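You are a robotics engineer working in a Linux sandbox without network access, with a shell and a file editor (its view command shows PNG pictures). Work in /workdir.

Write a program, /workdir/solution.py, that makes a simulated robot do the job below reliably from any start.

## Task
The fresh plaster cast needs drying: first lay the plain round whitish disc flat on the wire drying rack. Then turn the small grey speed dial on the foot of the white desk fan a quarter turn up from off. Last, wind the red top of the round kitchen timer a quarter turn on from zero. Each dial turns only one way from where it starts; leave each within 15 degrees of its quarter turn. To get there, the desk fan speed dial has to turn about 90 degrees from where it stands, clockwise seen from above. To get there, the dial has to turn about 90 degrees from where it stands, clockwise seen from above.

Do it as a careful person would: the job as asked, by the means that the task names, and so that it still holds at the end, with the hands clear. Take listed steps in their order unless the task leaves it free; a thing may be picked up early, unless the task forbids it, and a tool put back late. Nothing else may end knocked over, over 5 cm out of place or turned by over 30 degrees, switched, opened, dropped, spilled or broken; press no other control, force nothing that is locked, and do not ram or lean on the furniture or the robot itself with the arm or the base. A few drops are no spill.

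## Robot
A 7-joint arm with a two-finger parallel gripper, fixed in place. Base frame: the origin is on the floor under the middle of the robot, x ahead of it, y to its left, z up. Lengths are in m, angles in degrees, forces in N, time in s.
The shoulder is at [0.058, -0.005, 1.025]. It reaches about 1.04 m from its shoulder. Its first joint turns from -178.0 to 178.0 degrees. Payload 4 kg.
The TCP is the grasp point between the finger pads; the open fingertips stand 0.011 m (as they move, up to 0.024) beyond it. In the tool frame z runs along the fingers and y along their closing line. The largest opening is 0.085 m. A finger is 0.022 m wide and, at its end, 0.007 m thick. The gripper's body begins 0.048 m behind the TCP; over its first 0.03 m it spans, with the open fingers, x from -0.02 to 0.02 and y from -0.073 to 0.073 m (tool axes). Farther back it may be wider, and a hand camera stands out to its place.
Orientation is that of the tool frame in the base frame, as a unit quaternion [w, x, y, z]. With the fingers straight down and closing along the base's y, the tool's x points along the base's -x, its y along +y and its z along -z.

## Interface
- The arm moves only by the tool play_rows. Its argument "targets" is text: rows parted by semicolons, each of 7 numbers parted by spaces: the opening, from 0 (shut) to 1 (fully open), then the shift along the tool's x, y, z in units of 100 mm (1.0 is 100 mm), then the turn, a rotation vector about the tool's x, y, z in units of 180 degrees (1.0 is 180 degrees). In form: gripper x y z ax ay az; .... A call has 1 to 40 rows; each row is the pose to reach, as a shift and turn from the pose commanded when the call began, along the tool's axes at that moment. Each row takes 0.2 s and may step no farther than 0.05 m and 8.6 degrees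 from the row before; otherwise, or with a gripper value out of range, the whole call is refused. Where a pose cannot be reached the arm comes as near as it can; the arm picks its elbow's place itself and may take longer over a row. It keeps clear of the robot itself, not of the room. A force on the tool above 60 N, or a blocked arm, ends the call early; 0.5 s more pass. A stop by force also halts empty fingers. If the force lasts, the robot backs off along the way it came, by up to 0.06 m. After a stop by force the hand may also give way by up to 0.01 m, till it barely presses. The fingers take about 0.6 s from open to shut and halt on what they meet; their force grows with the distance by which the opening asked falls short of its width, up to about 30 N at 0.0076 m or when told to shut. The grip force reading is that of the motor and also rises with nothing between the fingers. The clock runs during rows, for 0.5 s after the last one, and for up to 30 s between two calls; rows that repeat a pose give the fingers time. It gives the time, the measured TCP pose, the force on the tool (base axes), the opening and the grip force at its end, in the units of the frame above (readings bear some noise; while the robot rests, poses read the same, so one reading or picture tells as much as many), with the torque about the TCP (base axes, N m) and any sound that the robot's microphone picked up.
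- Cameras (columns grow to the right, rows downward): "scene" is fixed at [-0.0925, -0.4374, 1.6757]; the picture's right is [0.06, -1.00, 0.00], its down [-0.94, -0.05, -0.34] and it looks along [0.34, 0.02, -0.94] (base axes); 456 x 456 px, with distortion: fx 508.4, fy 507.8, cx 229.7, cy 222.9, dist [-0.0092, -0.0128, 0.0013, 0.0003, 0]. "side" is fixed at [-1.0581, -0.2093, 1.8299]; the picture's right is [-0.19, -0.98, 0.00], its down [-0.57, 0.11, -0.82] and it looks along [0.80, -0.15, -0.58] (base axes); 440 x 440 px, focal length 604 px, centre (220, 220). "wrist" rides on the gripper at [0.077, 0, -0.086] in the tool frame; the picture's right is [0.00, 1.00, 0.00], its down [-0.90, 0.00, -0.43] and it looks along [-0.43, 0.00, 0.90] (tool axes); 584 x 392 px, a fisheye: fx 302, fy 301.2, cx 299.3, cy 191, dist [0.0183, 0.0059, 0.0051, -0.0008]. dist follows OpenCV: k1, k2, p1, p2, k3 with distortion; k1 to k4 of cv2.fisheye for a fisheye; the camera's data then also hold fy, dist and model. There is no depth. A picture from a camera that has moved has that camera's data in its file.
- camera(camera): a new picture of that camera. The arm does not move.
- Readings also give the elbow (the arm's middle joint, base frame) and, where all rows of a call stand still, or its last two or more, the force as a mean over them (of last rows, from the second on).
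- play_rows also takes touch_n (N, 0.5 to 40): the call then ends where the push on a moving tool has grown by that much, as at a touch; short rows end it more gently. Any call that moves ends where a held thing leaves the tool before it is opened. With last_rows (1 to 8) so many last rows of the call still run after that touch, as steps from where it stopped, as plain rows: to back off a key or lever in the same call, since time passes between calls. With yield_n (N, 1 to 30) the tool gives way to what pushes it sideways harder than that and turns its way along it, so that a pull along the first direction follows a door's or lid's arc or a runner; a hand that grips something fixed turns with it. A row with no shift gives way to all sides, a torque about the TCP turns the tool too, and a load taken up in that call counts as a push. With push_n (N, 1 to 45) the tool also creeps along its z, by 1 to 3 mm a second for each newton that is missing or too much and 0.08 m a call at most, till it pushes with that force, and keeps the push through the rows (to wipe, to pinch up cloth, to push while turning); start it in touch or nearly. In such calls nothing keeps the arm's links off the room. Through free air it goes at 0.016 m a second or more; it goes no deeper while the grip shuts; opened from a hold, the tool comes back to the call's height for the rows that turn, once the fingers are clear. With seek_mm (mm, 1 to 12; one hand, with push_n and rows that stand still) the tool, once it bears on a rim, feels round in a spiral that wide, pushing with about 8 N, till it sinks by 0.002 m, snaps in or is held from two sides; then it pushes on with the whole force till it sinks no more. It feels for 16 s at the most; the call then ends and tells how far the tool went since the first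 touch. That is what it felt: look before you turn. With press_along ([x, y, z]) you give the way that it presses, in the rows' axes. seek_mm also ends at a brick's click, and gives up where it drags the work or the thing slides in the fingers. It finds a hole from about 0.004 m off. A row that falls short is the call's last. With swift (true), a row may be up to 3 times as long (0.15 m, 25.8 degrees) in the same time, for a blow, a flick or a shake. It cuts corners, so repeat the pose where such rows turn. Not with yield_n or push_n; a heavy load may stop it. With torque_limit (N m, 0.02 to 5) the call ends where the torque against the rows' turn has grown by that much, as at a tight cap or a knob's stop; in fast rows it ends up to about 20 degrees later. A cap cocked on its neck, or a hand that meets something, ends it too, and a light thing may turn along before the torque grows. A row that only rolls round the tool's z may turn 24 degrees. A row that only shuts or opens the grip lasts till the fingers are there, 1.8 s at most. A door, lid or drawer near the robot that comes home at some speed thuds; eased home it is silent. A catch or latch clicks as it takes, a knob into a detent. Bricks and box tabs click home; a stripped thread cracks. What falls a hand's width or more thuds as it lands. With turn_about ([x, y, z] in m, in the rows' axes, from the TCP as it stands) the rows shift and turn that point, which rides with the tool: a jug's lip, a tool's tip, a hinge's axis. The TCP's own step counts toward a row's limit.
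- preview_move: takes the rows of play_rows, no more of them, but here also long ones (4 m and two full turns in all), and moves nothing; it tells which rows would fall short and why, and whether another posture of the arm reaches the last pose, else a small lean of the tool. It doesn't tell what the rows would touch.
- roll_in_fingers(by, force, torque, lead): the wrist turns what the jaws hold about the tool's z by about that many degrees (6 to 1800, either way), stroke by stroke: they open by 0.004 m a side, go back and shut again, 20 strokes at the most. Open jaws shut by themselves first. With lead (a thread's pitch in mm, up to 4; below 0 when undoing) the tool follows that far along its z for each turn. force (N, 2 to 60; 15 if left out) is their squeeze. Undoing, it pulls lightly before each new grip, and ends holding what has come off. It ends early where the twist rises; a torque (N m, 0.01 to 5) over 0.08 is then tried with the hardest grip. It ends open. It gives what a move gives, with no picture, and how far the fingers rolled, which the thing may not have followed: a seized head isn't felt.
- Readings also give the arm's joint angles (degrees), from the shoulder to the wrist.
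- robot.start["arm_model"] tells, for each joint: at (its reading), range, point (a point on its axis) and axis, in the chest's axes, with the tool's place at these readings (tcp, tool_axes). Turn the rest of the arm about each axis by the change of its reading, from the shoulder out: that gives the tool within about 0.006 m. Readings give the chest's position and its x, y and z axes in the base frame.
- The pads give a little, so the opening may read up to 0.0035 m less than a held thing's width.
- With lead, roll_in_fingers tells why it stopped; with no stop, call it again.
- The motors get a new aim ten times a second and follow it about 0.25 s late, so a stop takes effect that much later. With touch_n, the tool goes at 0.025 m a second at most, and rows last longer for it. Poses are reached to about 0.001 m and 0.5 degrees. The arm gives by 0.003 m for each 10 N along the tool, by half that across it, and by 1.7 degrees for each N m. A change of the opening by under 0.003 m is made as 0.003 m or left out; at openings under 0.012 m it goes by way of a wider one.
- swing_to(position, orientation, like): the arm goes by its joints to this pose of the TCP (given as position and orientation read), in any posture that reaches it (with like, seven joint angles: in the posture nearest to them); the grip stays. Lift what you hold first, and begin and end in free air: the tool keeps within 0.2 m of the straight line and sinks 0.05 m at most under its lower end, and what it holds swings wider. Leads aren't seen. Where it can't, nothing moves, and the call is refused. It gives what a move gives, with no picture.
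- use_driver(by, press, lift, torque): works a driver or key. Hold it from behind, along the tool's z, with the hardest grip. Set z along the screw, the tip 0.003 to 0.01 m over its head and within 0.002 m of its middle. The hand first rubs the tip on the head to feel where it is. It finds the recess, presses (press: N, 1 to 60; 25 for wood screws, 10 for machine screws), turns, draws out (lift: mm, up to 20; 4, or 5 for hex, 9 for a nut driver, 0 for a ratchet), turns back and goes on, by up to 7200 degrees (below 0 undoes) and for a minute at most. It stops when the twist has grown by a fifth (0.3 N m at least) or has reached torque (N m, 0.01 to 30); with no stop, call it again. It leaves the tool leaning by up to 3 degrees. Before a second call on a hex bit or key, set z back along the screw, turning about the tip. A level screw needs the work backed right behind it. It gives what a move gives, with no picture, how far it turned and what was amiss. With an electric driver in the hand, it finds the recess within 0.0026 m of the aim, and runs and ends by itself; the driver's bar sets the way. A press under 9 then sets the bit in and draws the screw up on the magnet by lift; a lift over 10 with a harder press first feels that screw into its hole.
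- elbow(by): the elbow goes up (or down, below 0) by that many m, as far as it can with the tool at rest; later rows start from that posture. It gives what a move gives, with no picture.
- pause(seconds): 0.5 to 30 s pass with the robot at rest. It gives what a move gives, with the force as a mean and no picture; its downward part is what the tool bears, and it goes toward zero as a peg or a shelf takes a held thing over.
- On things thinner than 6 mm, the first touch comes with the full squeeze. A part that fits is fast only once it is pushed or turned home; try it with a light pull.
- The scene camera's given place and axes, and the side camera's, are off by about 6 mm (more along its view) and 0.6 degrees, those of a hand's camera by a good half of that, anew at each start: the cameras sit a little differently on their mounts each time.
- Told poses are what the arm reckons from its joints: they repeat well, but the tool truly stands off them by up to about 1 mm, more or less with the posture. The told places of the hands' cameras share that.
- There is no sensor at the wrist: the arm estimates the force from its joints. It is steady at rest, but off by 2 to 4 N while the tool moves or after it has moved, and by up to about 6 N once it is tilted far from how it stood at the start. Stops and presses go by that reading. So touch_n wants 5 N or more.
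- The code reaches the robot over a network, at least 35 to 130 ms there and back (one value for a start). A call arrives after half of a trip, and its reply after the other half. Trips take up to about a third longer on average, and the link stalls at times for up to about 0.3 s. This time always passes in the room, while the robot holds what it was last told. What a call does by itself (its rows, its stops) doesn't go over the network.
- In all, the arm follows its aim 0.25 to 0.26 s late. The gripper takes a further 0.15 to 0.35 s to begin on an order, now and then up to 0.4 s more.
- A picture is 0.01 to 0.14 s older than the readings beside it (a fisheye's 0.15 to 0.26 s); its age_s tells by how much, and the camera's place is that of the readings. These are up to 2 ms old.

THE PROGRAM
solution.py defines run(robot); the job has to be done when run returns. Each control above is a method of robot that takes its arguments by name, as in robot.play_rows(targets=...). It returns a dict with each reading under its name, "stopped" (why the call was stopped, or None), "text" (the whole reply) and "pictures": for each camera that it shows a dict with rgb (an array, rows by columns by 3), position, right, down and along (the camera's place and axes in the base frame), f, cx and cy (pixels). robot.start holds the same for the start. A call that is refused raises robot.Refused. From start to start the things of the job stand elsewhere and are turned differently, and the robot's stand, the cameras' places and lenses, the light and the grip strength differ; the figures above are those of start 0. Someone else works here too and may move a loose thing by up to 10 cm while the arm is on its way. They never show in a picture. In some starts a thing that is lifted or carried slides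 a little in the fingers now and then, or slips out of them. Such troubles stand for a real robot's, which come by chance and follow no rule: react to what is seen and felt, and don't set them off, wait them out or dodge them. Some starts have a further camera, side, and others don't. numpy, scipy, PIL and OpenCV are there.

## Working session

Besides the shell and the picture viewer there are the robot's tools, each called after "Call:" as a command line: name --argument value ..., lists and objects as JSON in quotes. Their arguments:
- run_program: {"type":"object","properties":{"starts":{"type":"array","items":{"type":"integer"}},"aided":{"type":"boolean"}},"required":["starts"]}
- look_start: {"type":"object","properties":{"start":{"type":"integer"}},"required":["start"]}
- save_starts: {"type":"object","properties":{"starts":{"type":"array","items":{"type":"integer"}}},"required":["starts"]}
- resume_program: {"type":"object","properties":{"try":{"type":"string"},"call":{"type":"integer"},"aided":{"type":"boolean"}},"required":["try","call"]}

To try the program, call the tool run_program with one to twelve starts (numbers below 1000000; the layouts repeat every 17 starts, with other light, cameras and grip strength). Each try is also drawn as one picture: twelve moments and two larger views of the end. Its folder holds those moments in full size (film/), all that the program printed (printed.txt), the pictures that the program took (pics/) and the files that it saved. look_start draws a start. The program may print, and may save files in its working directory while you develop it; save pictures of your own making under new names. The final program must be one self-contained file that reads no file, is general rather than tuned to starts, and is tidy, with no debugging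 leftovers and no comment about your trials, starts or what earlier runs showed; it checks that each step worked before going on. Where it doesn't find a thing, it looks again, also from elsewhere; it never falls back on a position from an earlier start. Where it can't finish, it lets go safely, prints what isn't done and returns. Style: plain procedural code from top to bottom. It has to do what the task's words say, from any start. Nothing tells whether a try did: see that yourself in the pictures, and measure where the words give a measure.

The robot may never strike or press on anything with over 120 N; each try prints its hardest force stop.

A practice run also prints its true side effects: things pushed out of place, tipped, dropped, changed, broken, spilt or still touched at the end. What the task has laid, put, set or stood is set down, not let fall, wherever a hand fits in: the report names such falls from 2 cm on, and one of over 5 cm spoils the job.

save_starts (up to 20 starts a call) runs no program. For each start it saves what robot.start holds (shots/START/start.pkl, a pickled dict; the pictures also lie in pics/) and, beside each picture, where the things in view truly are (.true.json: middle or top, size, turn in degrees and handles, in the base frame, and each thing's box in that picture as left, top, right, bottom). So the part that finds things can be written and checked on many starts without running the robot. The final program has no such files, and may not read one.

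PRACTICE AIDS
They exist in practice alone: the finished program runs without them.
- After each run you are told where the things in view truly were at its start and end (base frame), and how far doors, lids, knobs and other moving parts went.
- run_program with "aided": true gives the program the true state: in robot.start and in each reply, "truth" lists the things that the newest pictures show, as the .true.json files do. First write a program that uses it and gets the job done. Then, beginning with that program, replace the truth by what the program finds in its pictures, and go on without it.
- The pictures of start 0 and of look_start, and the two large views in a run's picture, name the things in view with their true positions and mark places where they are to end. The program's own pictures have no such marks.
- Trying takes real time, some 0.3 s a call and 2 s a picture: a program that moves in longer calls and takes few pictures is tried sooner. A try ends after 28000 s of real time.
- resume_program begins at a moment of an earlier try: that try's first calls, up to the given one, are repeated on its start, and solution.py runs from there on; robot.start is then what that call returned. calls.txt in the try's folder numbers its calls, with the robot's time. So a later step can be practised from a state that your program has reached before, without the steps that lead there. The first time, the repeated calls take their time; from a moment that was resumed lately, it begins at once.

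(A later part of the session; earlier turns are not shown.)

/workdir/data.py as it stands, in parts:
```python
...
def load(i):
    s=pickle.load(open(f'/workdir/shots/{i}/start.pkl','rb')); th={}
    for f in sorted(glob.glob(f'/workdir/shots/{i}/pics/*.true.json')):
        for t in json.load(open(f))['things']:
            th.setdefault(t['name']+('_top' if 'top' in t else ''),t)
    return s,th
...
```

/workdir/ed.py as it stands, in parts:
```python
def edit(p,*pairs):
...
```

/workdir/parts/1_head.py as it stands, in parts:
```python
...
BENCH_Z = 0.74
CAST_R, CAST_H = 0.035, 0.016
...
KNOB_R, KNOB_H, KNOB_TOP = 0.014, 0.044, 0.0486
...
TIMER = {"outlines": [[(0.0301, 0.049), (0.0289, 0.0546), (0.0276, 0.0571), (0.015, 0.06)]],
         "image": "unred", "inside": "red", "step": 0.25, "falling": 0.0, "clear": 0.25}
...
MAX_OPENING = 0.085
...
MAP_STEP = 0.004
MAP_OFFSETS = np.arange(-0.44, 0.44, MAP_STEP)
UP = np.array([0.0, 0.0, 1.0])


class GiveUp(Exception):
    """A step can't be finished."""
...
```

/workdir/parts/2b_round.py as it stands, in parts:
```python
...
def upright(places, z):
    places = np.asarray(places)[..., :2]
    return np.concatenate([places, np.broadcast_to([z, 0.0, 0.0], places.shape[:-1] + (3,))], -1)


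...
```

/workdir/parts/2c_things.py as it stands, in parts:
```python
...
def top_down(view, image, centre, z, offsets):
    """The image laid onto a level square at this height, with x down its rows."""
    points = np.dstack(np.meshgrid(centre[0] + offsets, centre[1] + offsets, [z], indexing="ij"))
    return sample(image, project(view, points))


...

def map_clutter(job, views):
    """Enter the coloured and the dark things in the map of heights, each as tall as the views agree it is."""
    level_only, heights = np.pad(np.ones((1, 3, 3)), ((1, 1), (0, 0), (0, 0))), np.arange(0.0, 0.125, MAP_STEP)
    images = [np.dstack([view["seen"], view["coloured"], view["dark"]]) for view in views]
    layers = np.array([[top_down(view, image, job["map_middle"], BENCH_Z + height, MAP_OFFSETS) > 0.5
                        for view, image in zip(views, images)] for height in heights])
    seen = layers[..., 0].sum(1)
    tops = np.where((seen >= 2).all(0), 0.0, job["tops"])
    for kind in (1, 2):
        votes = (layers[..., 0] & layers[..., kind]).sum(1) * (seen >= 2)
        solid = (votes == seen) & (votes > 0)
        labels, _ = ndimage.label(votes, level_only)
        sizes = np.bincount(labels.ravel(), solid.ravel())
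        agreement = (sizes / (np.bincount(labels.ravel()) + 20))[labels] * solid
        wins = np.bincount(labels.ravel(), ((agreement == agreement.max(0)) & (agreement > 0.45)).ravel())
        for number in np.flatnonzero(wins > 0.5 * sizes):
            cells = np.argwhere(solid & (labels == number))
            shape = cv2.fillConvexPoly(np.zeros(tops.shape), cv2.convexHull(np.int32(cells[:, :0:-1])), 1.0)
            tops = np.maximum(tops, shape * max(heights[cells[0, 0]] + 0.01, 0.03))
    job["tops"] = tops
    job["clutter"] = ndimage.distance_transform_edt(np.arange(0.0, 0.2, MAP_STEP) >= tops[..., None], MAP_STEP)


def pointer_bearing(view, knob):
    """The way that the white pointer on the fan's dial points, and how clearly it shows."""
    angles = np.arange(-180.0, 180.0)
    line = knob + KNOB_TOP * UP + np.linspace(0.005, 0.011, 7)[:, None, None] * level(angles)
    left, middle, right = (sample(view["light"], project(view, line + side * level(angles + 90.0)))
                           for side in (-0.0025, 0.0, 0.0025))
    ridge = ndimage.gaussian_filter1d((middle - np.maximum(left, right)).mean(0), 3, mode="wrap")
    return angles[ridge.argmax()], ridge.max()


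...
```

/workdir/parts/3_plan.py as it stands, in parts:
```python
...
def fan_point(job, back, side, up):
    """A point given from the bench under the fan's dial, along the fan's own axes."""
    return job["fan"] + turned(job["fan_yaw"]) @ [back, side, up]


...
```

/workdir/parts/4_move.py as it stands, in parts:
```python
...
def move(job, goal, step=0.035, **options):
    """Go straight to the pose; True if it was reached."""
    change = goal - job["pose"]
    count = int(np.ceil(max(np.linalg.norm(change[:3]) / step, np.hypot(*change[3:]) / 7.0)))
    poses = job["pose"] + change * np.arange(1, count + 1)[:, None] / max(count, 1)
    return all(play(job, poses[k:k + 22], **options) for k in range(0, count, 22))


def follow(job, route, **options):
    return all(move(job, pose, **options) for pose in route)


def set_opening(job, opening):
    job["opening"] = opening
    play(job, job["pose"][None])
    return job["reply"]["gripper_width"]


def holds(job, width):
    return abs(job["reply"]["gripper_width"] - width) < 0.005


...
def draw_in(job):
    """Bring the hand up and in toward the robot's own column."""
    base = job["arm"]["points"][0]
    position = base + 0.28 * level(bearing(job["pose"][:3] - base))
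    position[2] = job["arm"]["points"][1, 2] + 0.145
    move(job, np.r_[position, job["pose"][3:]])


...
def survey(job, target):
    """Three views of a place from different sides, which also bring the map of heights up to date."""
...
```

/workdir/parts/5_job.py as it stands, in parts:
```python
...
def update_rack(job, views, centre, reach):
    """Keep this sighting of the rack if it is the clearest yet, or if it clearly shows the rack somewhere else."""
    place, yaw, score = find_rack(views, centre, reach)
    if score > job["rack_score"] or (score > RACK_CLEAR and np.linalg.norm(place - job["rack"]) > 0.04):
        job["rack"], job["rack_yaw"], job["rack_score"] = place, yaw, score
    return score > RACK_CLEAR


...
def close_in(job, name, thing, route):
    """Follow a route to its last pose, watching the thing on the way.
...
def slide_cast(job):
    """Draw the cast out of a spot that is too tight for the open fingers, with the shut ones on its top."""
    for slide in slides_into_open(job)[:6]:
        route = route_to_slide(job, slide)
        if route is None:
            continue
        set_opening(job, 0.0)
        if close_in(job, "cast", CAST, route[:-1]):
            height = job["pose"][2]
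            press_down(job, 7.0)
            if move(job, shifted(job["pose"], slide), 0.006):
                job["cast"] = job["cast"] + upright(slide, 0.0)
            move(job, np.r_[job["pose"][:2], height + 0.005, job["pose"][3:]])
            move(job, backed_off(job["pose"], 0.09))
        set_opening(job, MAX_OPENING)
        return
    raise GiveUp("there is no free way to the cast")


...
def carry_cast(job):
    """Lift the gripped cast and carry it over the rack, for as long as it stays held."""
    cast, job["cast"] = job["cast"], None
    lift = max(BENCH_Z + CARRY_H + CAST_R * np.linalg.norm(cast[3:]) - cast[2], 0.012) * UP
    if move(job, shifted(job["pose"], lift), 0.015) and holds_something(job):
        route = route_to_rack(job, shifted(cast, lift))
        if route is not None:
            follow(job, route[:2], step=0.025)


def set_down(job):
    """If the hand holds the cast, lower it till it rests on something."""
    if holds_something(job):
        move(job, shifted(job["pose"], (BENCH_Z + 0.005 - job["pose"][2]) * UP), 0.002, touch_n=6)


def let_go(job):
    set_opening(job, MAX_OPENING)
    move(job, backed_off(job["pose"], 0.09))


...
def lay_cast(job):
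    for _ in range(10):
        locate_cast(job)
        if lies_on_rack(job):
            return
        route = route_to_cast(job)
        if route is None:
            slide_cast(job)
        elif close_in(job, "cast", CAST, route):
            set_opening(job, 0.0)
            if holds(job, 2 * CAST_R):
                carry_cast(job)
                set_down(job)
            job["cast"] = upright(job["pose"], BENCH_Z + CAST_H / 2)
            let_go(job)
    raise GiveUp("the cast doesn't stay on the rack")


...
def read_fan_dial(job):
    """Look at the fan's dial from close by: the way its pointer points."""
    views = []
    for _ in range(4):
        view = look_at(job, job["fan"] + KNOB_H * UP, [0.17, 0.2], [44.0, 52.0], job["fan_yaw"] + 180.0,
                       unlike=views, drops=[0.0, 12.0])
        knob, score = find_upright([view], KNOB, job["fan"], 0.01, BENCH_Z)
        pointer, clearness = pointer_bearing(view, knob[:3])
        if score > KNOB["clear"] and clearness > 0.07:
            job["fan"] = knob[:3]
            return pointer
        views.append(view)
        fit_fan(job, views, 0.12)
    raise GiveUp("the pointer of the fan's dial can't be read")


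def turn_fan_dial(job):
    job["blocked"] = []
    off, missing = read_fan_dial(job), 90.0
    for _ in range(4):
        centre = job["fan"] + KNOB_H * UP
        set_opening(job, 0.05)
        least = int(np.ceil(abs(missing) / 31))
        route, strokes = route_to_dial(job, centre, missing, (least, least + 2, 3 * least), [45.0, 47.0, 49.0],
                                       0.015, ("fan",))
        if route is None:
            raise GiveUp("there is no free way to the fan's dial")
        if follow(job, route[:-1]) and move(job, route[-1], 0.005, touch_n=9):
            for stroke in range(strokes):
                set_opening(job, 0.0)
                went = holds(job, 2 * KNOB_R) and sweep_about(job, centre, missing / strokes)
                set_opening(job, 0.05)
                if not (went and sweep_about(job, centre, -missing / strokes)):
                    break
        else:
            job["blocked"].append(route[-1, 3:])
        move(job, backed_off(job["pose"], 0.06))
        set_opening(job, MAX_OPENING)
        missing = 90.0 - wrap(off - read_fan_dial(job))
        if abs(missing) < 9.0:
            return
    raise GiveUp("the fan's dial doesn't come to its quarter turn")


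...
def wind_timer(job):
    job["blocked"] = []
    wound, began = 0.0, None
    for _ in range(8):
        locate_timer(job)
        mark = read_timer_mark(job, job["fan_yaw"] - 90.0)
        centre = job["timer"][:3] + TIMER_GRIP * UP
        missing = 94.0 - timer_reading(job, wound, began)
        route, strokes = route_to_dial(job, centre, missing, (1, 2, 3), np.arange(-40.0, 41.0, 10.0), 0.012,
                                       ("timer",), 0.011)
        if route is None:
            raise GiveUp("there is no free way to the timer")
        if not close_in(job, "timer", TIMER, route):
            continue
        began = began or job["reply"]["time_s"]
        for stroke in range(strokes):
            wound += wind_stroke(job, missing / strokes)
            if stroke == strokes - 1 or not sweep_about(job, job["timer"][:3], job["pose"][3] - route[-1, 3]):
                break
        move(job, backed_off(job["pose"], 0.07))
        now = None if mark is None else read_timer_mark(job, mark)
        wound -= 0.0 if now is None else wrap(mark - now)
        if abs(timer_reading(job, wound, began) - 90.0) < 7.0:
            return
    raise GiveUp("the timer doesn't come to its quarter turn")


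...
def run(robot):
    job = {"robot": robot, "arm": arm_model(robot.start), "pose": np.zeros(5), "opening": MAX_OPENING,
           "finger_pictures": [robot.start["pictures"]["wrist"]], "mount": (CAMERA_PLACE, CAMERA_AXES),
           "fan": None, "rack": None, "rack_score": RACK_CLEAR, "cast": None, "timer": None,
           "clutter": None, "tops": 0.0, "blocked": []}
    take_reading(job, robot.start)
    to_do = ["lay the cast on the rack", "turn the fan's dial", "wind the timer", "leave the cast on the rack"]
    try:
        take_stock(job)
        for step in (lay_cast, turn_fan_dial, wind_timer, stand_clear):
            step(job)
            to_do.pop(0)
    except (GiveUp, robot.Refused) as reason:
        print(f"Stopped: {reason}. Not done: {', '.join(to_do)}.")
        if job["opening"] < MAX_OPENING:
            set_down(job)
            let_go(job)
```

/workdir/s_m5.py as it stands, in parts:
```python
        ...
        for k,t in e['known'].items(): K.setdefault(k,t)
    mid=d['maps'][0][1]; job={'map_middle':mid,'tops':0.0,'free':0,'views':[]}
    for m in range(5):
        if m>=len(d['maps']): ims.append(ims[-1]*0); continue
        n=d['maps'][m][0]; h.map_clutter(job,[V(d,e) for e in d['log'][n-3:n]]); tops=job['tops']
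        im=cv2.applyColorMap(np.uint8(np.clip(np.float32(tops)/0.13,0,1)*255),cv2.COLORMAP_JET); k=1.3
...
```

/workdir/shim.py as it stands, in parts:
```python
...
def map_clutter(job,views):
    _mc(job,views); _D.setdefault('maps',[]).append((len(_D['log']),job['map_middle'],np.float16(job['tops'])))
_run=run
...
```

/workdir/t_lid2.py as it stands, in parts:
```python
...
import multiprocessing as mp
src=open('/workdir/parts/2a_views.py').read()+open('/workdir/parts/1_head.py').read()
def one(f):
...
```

View /workdir/view/a.png

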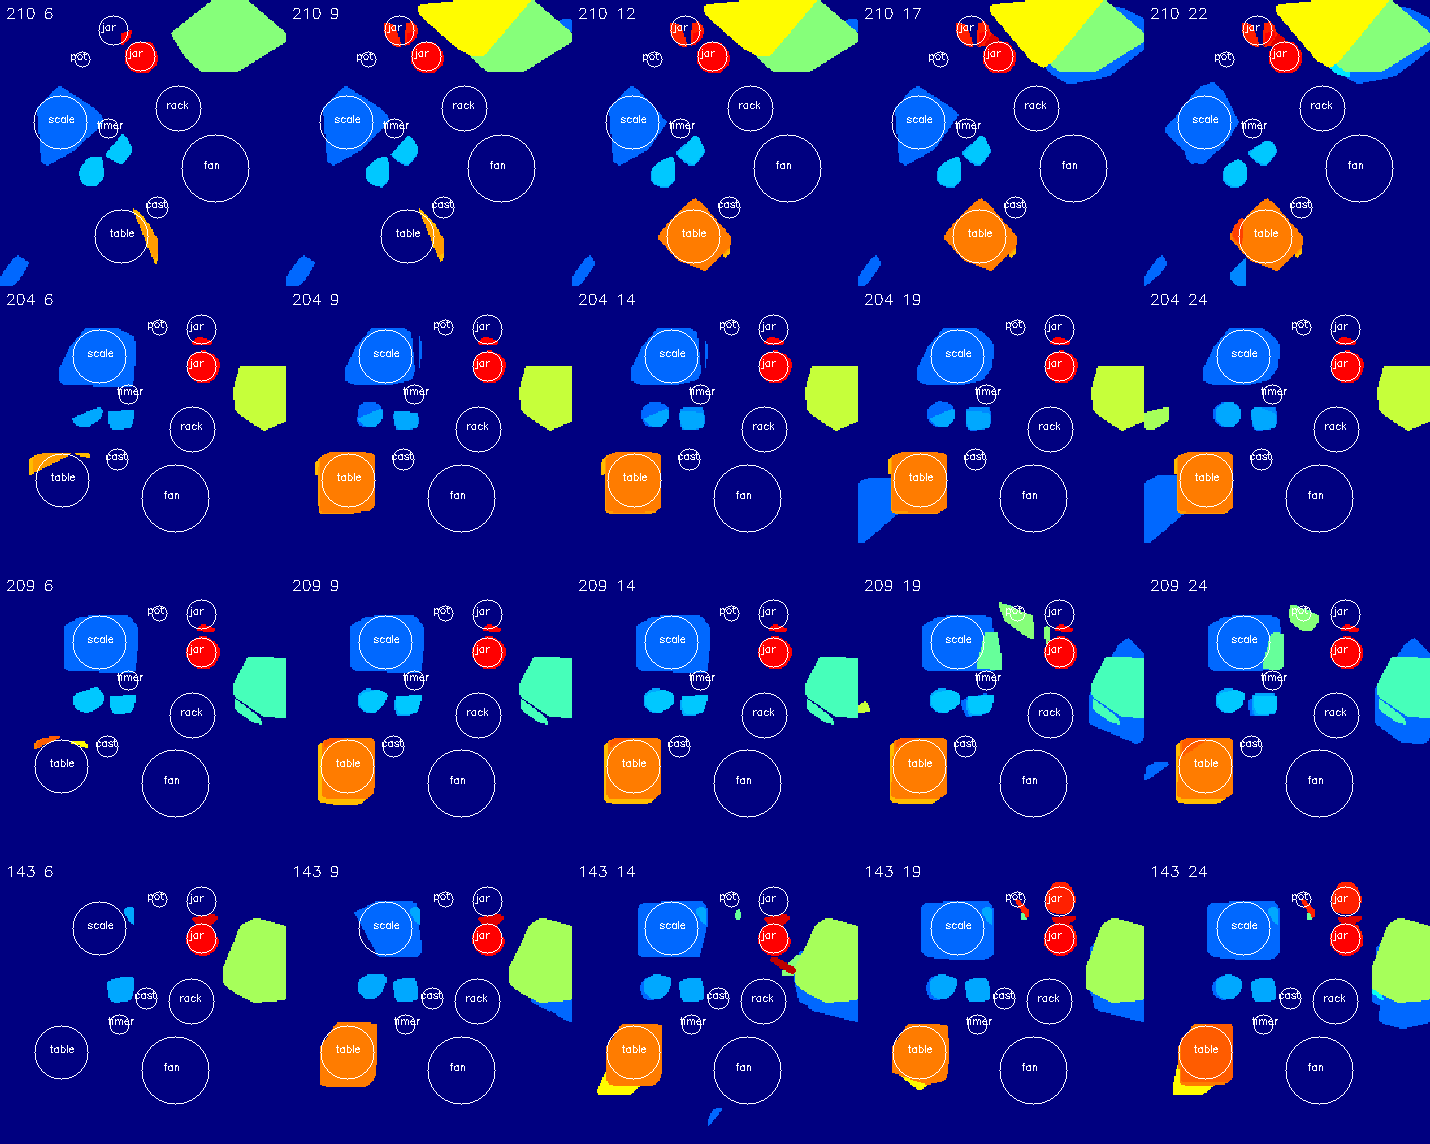

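```bash
cd /workdir && python - <<'E'
from ed import edit
edit('parts/1_head.py',
("MAP_OFFSETS = np.arange(-0.44, 0.44, MAP_STEP)\n","""MAP_OFFSETS = np.arange(-0.44, 0.44, MAP_STEP)
MAP_HEIGHTS = np.arange(0.0, 0.125, MAP_STEP)
LEVEL_NEIGHBOURS = np.pad(np.ones((1, 3, 3)), ((1, 1), (0, 0), (0, 0)))
"""))
edit('parts/2c_things.py',
(("def map_clutter(job, views):","def pointer_bearing"),'''def top_faces(votes, seen):
    """The cells of each patch, at the height where the views that vote for it agree best."""
    solid = (votes == seen) & (seen >= 2)
    labels, _ = ndimage.label(votes * (seen >= 2), LEVEL_NEIGHBOURS)
    sizes = np.bincount(labels.ravel(), solid.ravel())
    agreement = (sizes / (np.bincount(labels.ravel()) + 20))[labels] * solid
    wins = np.bincount(labels.ravel(), ((agreement == agreement.max(0)) & (agreement > 0.45)).ravel())
    return solid & (wins > 0.5 * sizes)[labels]


def map_clutter(job, views):
    """Enter the coloured and the dark things in the map of heights, as far as all views up to now bear them out."""
    images = [np.dstack([view["seen"], view["coloured"], view["dark"]]) for view in views]
    layers = np.array([[top_down(view, image, job["map_middle"], BENCH_Z + height, MAP_OFFSETS) > 0.5
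                        for view, image in zip(views, images)] for height in MAP_HEIGHTS])
    counts = np.moveaxis((layers & layers[..., :1]).sum(1), -1, 0)
    job["counts"] = job["counts"] + counts
    job["faces"] = job["faces"] | np.array([top_faces(votes, counts[0]) for votes in counts[1:]])
    tops = np.zeros(counts.shape[2:])
    for faces in job["faces"] & (job["counts"][1:] > 0.8 * job["counts"][0]):
        labels, _ = ndimage.label(faces, LEVEL_NEIGHBOURS)
        for number in np.flatnonzero(np.bincount(labels[faces]) >= 20):
            cells = np.argwhere(labels == number)
            shape = cv2.fillConvexPoly(np.zeros(tops.shape), cv2.convexHull(np.int32(cells[:, :0:-1])), 1.0)
            tops = np.maximum(tops, shape * max(MAP_HEIGHTS[cells[0, 0]] + 0.01, 0.03))
    job["clutter"] = ndimage.distance_transform_edt(np.arange(0.0, 0.2, MAP_STEP) >= tops[..., None], MAP_STEP)


'''))
edit('parts/4_move.py',
('''    """Bring the hand up and in toward the robot's own column."""
''','''    """Bring the hand straight up, then in toward the robot's own column."""
'''),
('''    move(job, np.r_[position, job["pose"][3:]])
''','''    follow(job, [np.r_[place[:2], position[2], job["pose"][3:]] for place in (job["pose"], position)])
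'''))
edit('parts/5_job.py',
('''    """Lift the gripped cast and carry it over the rack, for as long as it stays held."""
''','''    """Lift the gripped cast and carry it over the rack, for as long as it stays held. False if no way is free."""
'''),
('''        if route is not None:
            follow(job, route[:2], step=0.025)
''','''        if route is None:
            job["blocked"].append(job["pose"][3:])
            return False
        follow(job, route[:2], step=0.025)
    return True
'''),
('''            if holds(job, 2 * CAST_R):
                carry_cast(job)
                set_down(job)
            job["cast"] = upright(job["pose"], BENCH_Z + CAST_H / 2)
            let_go(job)
''','''            barred = False
            if holds(job, 2 * CAST_R):
                barred = not carry_cast(job)
                set_down(job)
            job["cast"] = upright(job["pose"], BENCH_Z + CAST_H / 2)
            let_go(job)
            if barred:
                update_rack(job, survey(job, job["rack"]), job["rack"], 0.11)
'''),
('''    for _ in range(4):
        centre = job["fan"] + KNOB_H * UP
''','''    for _ in range(5):
        centre = job["fan"] + KNOB_H * UP
'''),
('''        if route is None:
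            raise GiveUp("there is no free way to the fan's dial")
''','''        if route is None:
            set_opening(job, MAX_OPENING)
            survey(job, fan_point(job, -0.1, 0.0, 0.0))
            continue
'''),
('''    raise GiveUp("the fan's dial doesn't come to its quarter turn")''','''    raise GiveUp("the fan's dial can't be brought to its quarter turn")'''),
('''        if route is None:
            raise GiveUp("there is no free way to the timer")
        if not close_in(job, "timer", TIMER, route):
''','''        if route is None or not close_in(job, "timer", TIMER, route):
'''),
('''    raise GiveUp("the timer doesn't come to its quarter turn")''','''    raise GiveUp("the timer can't be brought to its quarter turn")'''),
('''    raise GiveUp("the cast doesn't stay on the rack")''','''    raise GiveUp("the cast can't be brought to lie on the rack")'''),
('''"clutter": None, "tops": 0.0, "blocked": []}''','''"counts": 0, "faces": False, "clutter": None, "blocked": []}'''))
edit('shim.py',("np.float16(job['tops'])","np.float16((job['clutter']==0).sum(-1)*MAP_STEP)"))
E
sh mk.sh dev; awk 'length>120' parts/*.py; grep -n '"tops"' parts/*.py
sed -i "s/'tops':0.0,'free':0,/'counts':0,'faces':False,/; s/tops=job\['tops'\]/tops=(job['clutter']==0).sum(-1)*MAP_STEP/" t_ghost.py s_m5.py; OMP_NUM_THREADS=1 python t_ghost.py | tail -2
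```

```text
1240 solution.py
ghost total 3948 coverage at map 2 [8.56 8.98 7.9  9.   0.27] all [8.82 8.99 8.37 8.99 0.61]
low at map2 []
```

Call:
run_program --starts '[204,219,209,210,143,13]' --aided true

```text
start 204: the program ran to its end; ended at 219 s after 127 calls; force stops 0; side effects: none; picture: runs/023_start204/film.png
truly, at the start (base frame, m): fresh round cast middle [0.185, -0.663, 0.748], turned -173.0 degrees; drying rack top [0.095, -0.435, 0.771], turned 0.0 degrees; desk fan speed dial middle [0.243, -0.485, 0.781], turned to 0.0 degrees (shut 0.0, open 120.0); dial middle [-0.014, -0.63, 0.788], turned to 0.0 degrees (shut 0.0, open 355.0); desk fan head middle [0.33, -0.485, 1.006], turned to 0.0 degrees (shut 0.0, open 25.0); desk fan vanes middle [0.258, -0.485, 1.006], turned to -0.0 degrees (shut 0.0, open 360.0); desk fan middle [0.305, -0.485, 0.876], turned 0.0 degrees; desk fan plug middle [0.476, -0.6, 0.9], turned -90.0 degrees; desk fan cord middle [0.448, -0.572, 0.777]; drying rack middle [0.095, -0.434, 0.756], turned 0.0 degrees
truly, at the end (base frame, m): fresh round cast middle [0.094, -0.405, 0.779], turned -127.0 degrees; drying rack top [0.095, -0.435, 0.771], turned 0.0 degrees; desk fan speed dial middle [0.243, -0.485, 0.781], turned to 89.4 degrees (shut 0.0, open 120.0); dial middle [-0.013, -0.633, 0.788], turned to 93.4 degrees (shut 0.0, open 355.0); desk fan vanes middle [0.258, -0.485, 1.006], turned to 23007.2 degrees (shut 0.0, open 360.0); drying rack middle [0.095, -0.434, 0.756], turned 0.0 degrees; alginate jar lid middle [-0.1, -0.405, 0.842], turned 0.0 degrees; desk fan head middle [0.329, -0.485, 1.006], turned to 0.2 degrees (shut 0.0, open 25.0); alginate jar middle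 [-0.1, -0.405, 0.792], turned 0.0 degrees; powder spoon middle [-0.065, -0.525, 0.749], turned 4.0 degrees; desk fan middle [0.305, -0.485, 0.876], turned 0.0 degrees; kitchen timer middle [-0.013, -0.633, 0.757], turned 0.0 degrees; plaster jar lid middle [-0.215, -0.405, 0.842], turned 0.0 degrees; square mould middle [0.055, -0.66, 0.755], turned 8.0 degrees; mixing stick middle [-0.206, -0.512, 0.811], turned 0.0 degrees; plaster jar middle [-0.215, -0.405, 0.792], turned 0.0 degrees
truly, parts that move: desk fan speed dial turns from 0 (shut) to 120 (open) degrees: 0 at the start, 0 to 89.4 on the way, 89.4 at the end; dial turns from 0 (shut) to 355 (open) degrees: 0 at the start, 0 to 94.9 on the way, 93.4 at the end; desk fan head turns from 0 (shut) to 25 (open) degrees: 0 at the start, 0 to 0.2 on the way, 0.2 at the end; desk fan vanes turns from 0 (shut) to 360 (open) degrees: -0 at the start, -0 to 23007.2 on the way, 23007.2 at the end; vibrator plate slides from 0 (shut) to 3 (open) mm: -0 at the start, -0 to -0 on the way, -0 at the end; kitchen scale tare button slides from 0 (shut) to 2 (open) mm: -0 at the start, -0 to -0 on the way, -0 at the end; vibrator speed dial turns from -80 (shut) to 80 (open) degrees: -80 at the start, -80 to -80 on the way, -80 at the end

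start 219: the program ran to its end; ended at 216 s after 129 calls; force stops 0; side effects: none; picture: runs/023_start219/film.png
truly, at the start (base frame, m): fresh round cast middle [0.575, -0.433, 0.748], turned -141.0 degrees; drying rack top [0.375, -0.311, 0.771], turned 45.0 degrees; desk fan speed dial middle [0.515, -0.242, 0.781], turned to 0.0 degrees (shut 0.0, open 120.0); dial middle [0.436, -0.526, 0.788], turned to 0.0 degrees (shut 0.0, open 355.0); desk fan head middle [0.576, -0.181, 1.006], turned to 0.0 degrees (shut 0.0, open 25.0); desk fan vanes middle [0.525, -0.231, 1.006], turned to -0.0 degrees (shut 0.0, open 360.0); desk fan middle [0.559, -0.198, 0.876], turned 45.0 degrees; desk fan cord middle [0.721, -0.158, 0.777]; drying rack middle [0.374, -0.311, 0.756], turned 45.0 degrees
truly, at the end (base frame, m): fresh round cast middle [0.35, -0.293, 0.779], turned -125.0 degrees; drying rack top [0.375, -0.311, 0.771], turned 45.0 degrees; desk fan speed dial middle [0.515, -0.242, 0.781], turned to 89.3 degrees (shut 0.0, open 120.0); dial middle [0.437, -0.527, 0.788], turned to 89.6 degrees (shut 0.0, open 355.0); desk fan vanes middle [0.525, -0.231, 1.006], turned to 21995.0 degrees (shut 0.0, open 360.0); drying rack middle [0.374, -0.311, 0.756], turned 45.0 degrees; alginate jar lid middle [0.216, -0.428, 0.842], turned 45.0 degrees; desk fan head middle [0.576, -0.181, 1.006], turned to 0.2 degrees (shut 0.0, open 25.0); alginate jar middle [0.216, -0.428, 0.792], turned 45.0 degrees; powder spoon middle [0.325, -0.488, 0.749], turned 49.0 degrees; desk fan middle [0.559, -0.198, 0.876], turned 45.0 degrees; plaster jar lid middle [0.134, -0.509, 0.842], turned 45.0 degrees; kitchen timer middle [0.437, -0.527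, 0.757], turned 42.0 degrees; square mould middle [0.505, -0.499, 0.755], turned 53.0 degrees; mixing stick middle [0.216, -0.579, 0.811], turned 45.0 degrees; plaster jar middle [0.134, -0.509, 0.792], turned 45.0 degrees
truly, parts that move: desk fan speed dial turns from 0 (shut) to 120 (open) degrees: 0 at the start, 0 to 89.4 on the way, 89.3 at the end; dial turns from 0 (shut) to 355 (open) degrees: 0 at the start, 0 to 91 on the way, 89.6 at the end; desk fan head turns from 0 (shut) to 25 (open) degrees: 0 at the start, 0 to 0.2 on the way, 0.2 at the end; desk fan vanes turns from 0 (shut) to 360 (open) degrees: -0 at the start, -0 to 21995 on the way, 21995 at the end; vibrator plate slides from 0 (shut) to 3 (open) mm: -0 at the start, -0 to -0 on the way, -0 at the end; kitchen scale tare button slides from 0 (shut) to 2 (open) mm: -0 at the start, -0 to -0 on the way, -0 at the end

start 209: the program ran to its end; ended at 235 s after 138 calls; force stops 0; side effects: none; picture: runs/023_start209/film.png
truly, at the start (base frame, m): fresh round cast middle [0.19, -0.694, 0.748], turned 117.0 degrees; drying rack top [0.095, -0.435, 0.771], turned 0.0 degrees; desk fan speed dial middle [0.243, -0.485, 0.781], turned to 0.0 degrees (shut 0.0, open 120.0); dial middle [-0.014, -0.63, 0.788], turned to 0.0 degrees (shut 0.0, open 355.0); desk fan vanes middle [0.258, -0.485, 1.006], turned to -0.0 degrees (shut 0.0, open 360.0); desk fan head middle [0.33, -0.485, 1.006], turned to 0.0 degrees (shut 0.0, open 25.0); alginate jar lid middle [-0.1, -0.405, 0.842], turned 0.0 degrees; drying rack middle [0.095, -0.434, 0.756], turned 0.0 degrees; alginate jar middle [-0.1, -0.405, 0.792], turned 0.0 degrees; plaster jar lid middle [-0.215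, -0.405, 0.842], turned 0.0 degrees; powder spoon middle [-0.065, -0.525, 0.749], turned 4.0 degrees; desk fan middle [0.305, -0.485, 0.876], turned 0.0 degrees; mixing stick middle [-0.206, -0.512, 0.811], turned 0.0 degrees; plaster jar middle [-0.215, -0.405, 0.792], turned 0.0 degrees
truly, at the end (base frame, m): fresh round cast middle [0.094, -0.405, 0.779], turned 177.0 degrees; drying rack top [0.095, -0.435, 0.771], turned 0.0 degrees; desk fan speed dial middle [0.243, -0.485, 0.781], turned to 90.6 degrees (shut 0.0, open 120.0); dial middle [-0.014, -0.629, 0.788], turned to 90.5 degrees (shut 0.0, open 355.0); desk fan vanes middle [0.258, -0.485, 1.006], turned to 21690.8 degrees (shut 0.0, open 360.0); drying rack middle [0.095, -0.434, 0.756], turned 0.0 degrees; alginate jar lid middle [-0.1, -0.405, 0.842], turned 0.0 degrees; desk fan head middle [0.33, -0.485, 1.006], turned to 0.2 degrees (shut 0.0, open 25.0); alginate jar middle [-0.1, -0.405, 0.792], turned 0.0 degrees; powder spoon middle [-0.065, -0.525, 0.749], turned 4.0 degrees; desk fan middle [0.305, -0.485, 0.876], turned 0.0 degrees; kitchen timer middle [-0.014, -0.629, 0.757], turned -1.0 degrees; plaster jar lid middle [-0.215, -0.405, 0.842], turned 0.0 degrees; square mould middle [0.055, -0.66, 0.755], turned 8.0 degrees; mixing stick middle [-0.206, -0.512, 0.811], turned 0.0 degrees; plaster jar middle [-0.215, -0.405, 0.792], turned 0.0 degrees
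truly, parts that move: desk fan speed dial turns from 0 (shut) to 120 (open) degrees: 0 at the start, 0 to 90.6 on the way, 90.6 at the end; dial turns from 0 (shut) to 355 (open) degrees: 0 at the start, 0 to 92 on the way, 90.5 at the end; desk fan vanes turns from 0 (shut) to 360 (open) degrees: -0 at the start, -0 to 21690.8 on the way, 21690.8 at the end; desk fan head turns from 0 (shut) to 25 (open) degrees: 0 at the start, 0 to 0.2 on the way, 0.2 at the end; vibrator plate slides from 0 (shut) to 3 (open) mm: -0 at the start, -0 to -0 on the way, -0 at the end; kitchen scale tare button slides from 0 (shut) to 2 (open) mm: -0 at the start, -0 to -0 on the way, -0 at the end; vibrator switch turns from -12 (shut) to 12 (open) degrees: -12 at the start, -12 to -12 on the way, -12 at the end

start 210: the program ran to its end; ended at 239 s after 145 calls; force stops 0; side effects: none; picture: runs/023_start210/film.png
truly, at the start (base frame, m): fresh round cast middle [0.679, -0.374, 0.748], turned -87.0 degrees; drying rack top [0.375, -0.311, 0.771], turned 45.0 degrees; desk fan speed dial middle [0.515, -0.242, 0.781], turned to 0.0 degrees (shut 0.0, open 120.0); dial middle [0.436, -0.526, 0.788], turned to 0.0 degrees (shut 0.0, open 355.0); desk fan vanes middle [0.525, -0.231, 1.006], turned to -0.0 degrees (shut 0.0, open 360.0); desk fan head middle [0.576, -0.181, 1.006], turned to 0.0 degrees (shut 0.0, open 25.0); alginate jar lid middle [0.216, -0.428, 0.842], turned 45.0 degrees; drying rack middle [0.374, -0.311, 0.756], turned 45.0 degrees; powder spoon middle [0.325, -0.488, 0.749], turned 49.0 degrees; alginate jar middle [0.216, -0.428, 0.792], turned 45.0 degrees; kitchen timer middle [0.436, -0.526, 0.757], turned 45.0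 degrees; square mould middle [0.505, -0.499, 0.755], turned 53.0 degrees; desk fan middle [0.559, -0.198, 0.876], turned 45.0 degrees; plaster jar lid middle [0.134, -0.509, 0.842], turned 45.0 degrees; mixing stick middle [0.216, -0.579, 0.811], turned 45.0 degrees; mixing stick middle [0.232, -0.595, 0.811], turned 45.0 degrees
truly, at the end (base frame, m): fresh round cast middle [0.353, -0.289, 0.779], turned -13.0 degrees; drying rack top [0.375, -0.311, 0.771], turned 45.0 degrees; desk fan speed dial middle [0.515, -0.242, 0.781], turned to 90.2 degrees (shut 0.0, open 120.0); dial middle [0.438, -0.526, 0.788], turned to 91.9 degrees (shut 0.0, open 355.0); desk fan vanes middle [0.525, -0.231, 1.006], turned to 22146.0 degrees (shut 0.0, open 360.0); drying rack middle [0.374, -0.311, 0.756], turned 45.0 degrees; alginate jar lid middle [0.216, -0.428, 0.842], turned 45.0 degrees; desk fan head middle [0.576, -0.181, 1.006], turned to 0.2 degrees (shut 0.0, open 25.0); alginate jar middle [0.216, -0.428, 0.792], turned 45.0 degrees; powder spoon middle [0.325, -0.488, 0.749], turned 49.0 degrees; desk fan middle [0.559, -0.198, 0.876], turned 45.0 degrees; kitchen timer middle [0.438, -0.526, 0.757], turned 44.0 degrees; plaster jar lid middle [0.134, -0.509, 0.842], turned 45.0 degrees; square mould middle [0.505, -0.499, 0.755], turned 53.0 degrees; mixing stick middle [0.216, -0.579, 0.811], turned 45.0 degrees; plaster jar middle [0.134, -0.509, 0.792], turned 45.0 degrees
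truly, parts that move: desk fan speed dial turns from 0 (shut) to 120 (open) degrees: 0 at the start, 0 to 90.2 on the way, 90.2 at the end; dial turns from 0 (shut) to 355 (open) degrees: 0 at the start, 0 to 93.6 on the way, 91.9 at the end; desk fan vanes turns from 0 (shut) to 360 (open) degrees: -0 at the start, -0 to 22146 on the way, 22146 at the end; desk fan head turns from 0 (shut) to 25 (open) degrees: 0 at the start, 0 to 0.2 on the way, 0.2 at the end; vibrator plate slides from 0 (shut) to 3 (open) mm: -0 at the start, -0 to -0 on the way, -0 at the end; kitchen scale tare button slides from 0 (shut) to 2 (open) mm: -0 at the start, -0 to -0 on the way, -0 at the end

start 143: the program ran to its end; ended at 217 s after 141 calls; force stops 0; side effects: none; picture: runs/023_start143/film.png
truly, at the start (base frame, m): fresh round cast middle [0.085, -0.575, 0.748], turned 0.0 degrees; drying rack top [0.095, -0.435, 0.771], turned 0.0 degrees; desk fan speed dial middle [0.243, -0.485, 0.781], turned to 0.0 degrees (shut 0.0, open 120.0); dial middle [0.163, -0.658, 0.788], turned to 0.0 degrees (shut 0.0, open 355.0); desk fan vanes middle [0.258, -0.485, 1.006], turned to -0.0 degrees (shut 0.0, open 360.0); desk fan head middle [0.33, -0.485, 1.006], turned to 0.0 degrees (shut 0.0, open 25.0); desk fan middle [0.305, -0.485, 0.876], turned 0.0 degrees; desk fan plug middle [0.476, -0.6, 0.9], turned -90.0 degrees; drying rack middle [0.095, -0.434, 0.756], turned 0.0 degrees
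truly, at the end (base frame, m): fresh round cast middle [0.095, -0.405, 0.779], turned 60.0 degrees; drying rack top [0.095, -0.435, 0.771], turned 0.0 degrees; desk fan speed dial middle [0.243, -0.485, 0.781], turned to 89.5 degrees (shut 0.0, open 120.0); dial middle [0.165, -0.659, 0.788], turned to 88.4 degrees (shut 0.0, open 355.0); desk fan vanes middle [0.258, -0.485, 1.006], turned to 22146.0 degrees (shut 0.0, open 360.0); drying rack middle [0.095, -0.434, 0.756], turned 0.0 degrees; alginate jar lid middle [-0.1, -0.405, 0.842], turned 0.0 degrees; desk fan head middle [0.33, -0.485, 1.006], turned to 0.2 degrees (shut 0.0, open 25.0); alginate jar middle [-0.1, -0.405, 0.792], turned 0.0 degrees; powder spoon middle [-0.065, -0.525, 0.749], turned 4.0 degrees; desk fan middle [0.305, -0.485, 0.876], turned 0.0 degrees; plaster jar lid middle [-0.215, -0.405, 0.842], turned 0.0 degrees; kitchen timer middle [0.165, -0.659, 0.757], turned -11.0 degrees; square mould middle [0.055, -0.66, 0.755], turned 8.0 degrees; mixing stick middle [-0.206, -0.512, 0.811], turned 0.0 degrees; plaster jar middle [-0.215, -0.405, 0.792], turned 0.0 degrees
truly, parts that move: desk fan speed dial turns from 0 (shut) to 120 (open) degrees: 0 at the start, 0 to 89.6 on the way, 89.5 at the end; dial turns from 0 (shut) to 355 (open) degrees: 0 at the start, 0 to 90.2 on the way, 88.4 at the end; desk fan vanes turns from 0 (shut) to 360 (open) degrees: -0 at the start, -0 to 22146 on the way, 22146 at the end; desk fan head turns from 0 (shut) to 25 (open) degrees: 0 at the start, 0 to 0.2 on the way, 0.2 at the end; kitchen scale tare button slides from 0 (shut) to 2 (open) mm: -0 at the start, -0 to -0 on the way, -0 at the end; vibrator plate slides from 0 (shut) to 3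 (open) mm: -0 at the start, -0 to -0 on the way, -0 at the end

start 13: the program ran to its end; ended at 228 s after 144 calls; force stops 0; side effects: none; picture: runs/023_start13/film.png
truly, at the start (base frame, m): fresh round cast middle [0.337, -0.67, 0.748], turned 68.0 degrees; drying rack top [0.145, -0.435, 0.771], turned 0.0 degrees; desk fan speed dial middle [0.293, -0.485, 0.781], turned to 0.0 degrees (shut 0.0, open 120.0); dial middle [0.224, -0.705, 0.788], turned to 0.0 degrees (shut 0.0, open 355.0); desk fan vanes middle [0.308, -0.485, 1.006], turned to -0.0 degrees (shut 0.0, open 360.0); desk fan head middle [0.38, -0.485, 1.006], turned to 0.0 degrees (shut 0.0, open 25.0); desk fan middle [0.355, -0.485, 0.876], turned 0.0 degrees; desk fan plug middle [0.526, -0.6, 0.9], turned -90.0 degrees; drying rack middle [0.145, -0.434, 0.756], turned 0.0 degrees; desk fan cord middle [0.498, -0.572, 0.777]
truly, at the end (base frame, m): fresh round cast middle [0.146, -0.405, 0.779], turned 127.0 degrees; drying rack top [0.145, -0.435, 0.771], turned 0.0 degrees; desk fan speed dial middle [0.293, -0.485, 0.781], turned to 90.0 degrees (shut 0.0, open 120.0); dial middle [0.226, -0.705, 0.788], turned to 89.6 degrees (shut 0.0, open 355.0); desk fan vanes middle [0.308, -0.485, 1.006], turned to 23007.2 degrees (shut 0.0, open 360.0); drying rack middle [0.145, -0.434, 0.756], turned 0.0 degrees; alginate jar lid middle [-0.05, -0.405, 0.842], turned 0.0 degrees; desk fan head middle [0.38, -0.485, 1.006], turned to 0.2 degrees (shut 0.0, open 25.0); alginate jar middle [-0.05, -0.405, 0.792], turned 0.0 degrees; powder spoon middle [-0.015, -0.525, 0.749], turned 4.0 degrees; desk fan middle [0.355, -0.485, 0.876], turned 0.0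 degrees; plaster jar lid middle [-0.165, -0.405, 0.842], turned 0.0 degrees; square mould middle [0.105, -0.66, 0.755], turned 8.0 degrees; mixing stick middle [-0.156, -0.512, 0.811], turned 0.0 degrees; mixing stick middle [-0.156, -0.535, 0.811], turned 0.0 degrees; plaster jar middle [-0.165, -0.405, 0.792], turned 0.0 degrees
truly, parts that move: desk fan speed dial turns from 0 (shut) to 120 (open) degrees: 0 at the start, 0 to 90 on the way, 90 at the end; dial turns from 0 (shut) to 355 (open) degrees: 0 at the start, 0 to 91.9 on the way, 89.6 at the end; desk fan vanes turns from 0 (shut) to 360 (open) degrees: -0 at the start, -0 to 23007.2 on the way, 23007.2 at the end; desk fan head turns from 0 (shut) to 25 (open) degrees: 0 at the start, 0 to 0.2 on the way, 0.2 at the end; vibrator plate slides from 0 (shut) to 3 (open) mm: -0 at the start, -0 to -0 on the way, -0 at the end; kitchen scale tare button slides from 0 (shut) to 2 (open) mm: -0 at the start, -0 to -0 on the way, -0 at the end
```

```bash
cd /workdir && python gaps.py '023*'; grep "MOVED\|Stopped\|best_route None" runs/023*/ev.txt runs/023*/printed.txt | cut -c1-150
```

```text
023_start13 vibrating table 15@65s
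023_start143 square mould 24@56s; vibrating table 32@174s
023_start204 square mould 14@204s; kitchen scale 23@195s; vibrating table 24@67s
023_start209 square mould 14@201s; vibrating table 21@66s; kitchen scale 23@196s; alginate jar lid 23@76s
023_start210 square mould 12@218s; vibrating table 15@96s; kitchen scale 22@223s
023_start219 square mould 13@193s; kitchen scale 22@194s
```

```bash
cd /workdir && wc -l solution.py parts/*.py | tail -9; tail -3 solution.py; ls runs | tail -7; cat > summ2.py <<'E'
import sys,glob,pickle,re,numpy as np
for f in sorted(glob.glob(f'/workdir/runs/{sys.argv[1]}/log.pkl')):
    d=pickle.load(open(f,'rb')); ev=open(f.replace('log.pkl','ev.txt')).read(); K=d['log'][-1]['known']
    rack=[float(x) for x in re.findall(r'CAST 3 ([0-9.]+) err \[[ \-0-9.]+\] tilt 0/0[^\n]*\n[^\n]*\n[^\n]*lies_on_rack True',ev)]
    print(f.split('/')[-2],'cast z',K['fresh round cast']['centre'][2],'fan',K['desk fan speed dial']['now'],'timer',K['dial']['now'],'head',K['desk fan head']['now'],'body',round(K['kitchen timer']['yaw']-K['desk fan']['yaw']),
      'grips',ev.count('set_down'),'closeF',ev.count('close_in False'),'None',ev.count('best_route None'),'slide',ev.count('slide_cast'),'thud',ev.count('thud'),'onrack',rack,open(f.replace('log.pkl','printed.txt')).read()[:60])
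E
python summ2.py '023*'
```

```text
  1240 solution.py
    94 parts/1_head.py
   132 parts/2a_views.py
    95 parts/2b_round.py
   137 parts/2c_things.py
   178 parts/3_plan.py
   144 parts/4_move.py
   404 parts/5_job.py
  2424 total
    finally:
        open('ev.txt','w').write('\n'.join(_D['ev'])+'\n')
        pickle.dump(dict(log=_D['log'],start=robot.start,maps=_D.get('maps'),calls=_D.get('calls')),open('log.pkl','wb'))
022_start220
023_start13
023_start143
023_start204
023_start209
023_start210
023_start219
023_start13 cast z 0.779 fan 90.0 timer 89.6 head 0.2 body 90 grips 1 closeF 0 None 0 slide 0 thud 0 onrack [0.428] 
023_start143 cast z 0.779 fan 89.5 timer 88.4 head 0.2 body -11 grips 1 closeF 0 None 0 slide 0 thud 0 onrack [0.39] 
023_start204 cast z 0.779 fan 89.4 timer 93.4 head 0.2 body 0 grips 1 closeF 0 None 0 slide 0 thud 0 onrack [0.495] 
023_start209 cast z 0.779 fan 90.6 timer 90.5 head 0.2 body -1 grips 1 closeF 0 None 0 slide 0 thud 0 onrack [0.463] 
023_start210 cast z 0.779 fan 90.2 timer 91.9 head 0.2 body -1 grips 1 closeF 1 None 0 slide 0 thud 0 onrack [0.397] 
023_start219 cast z 0.779 fan 89.3 timer 89.6 head 0.2 body -3 grips 1 closeF 0 None 0 slide 0 thud 0 onrack [0.398] 
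```

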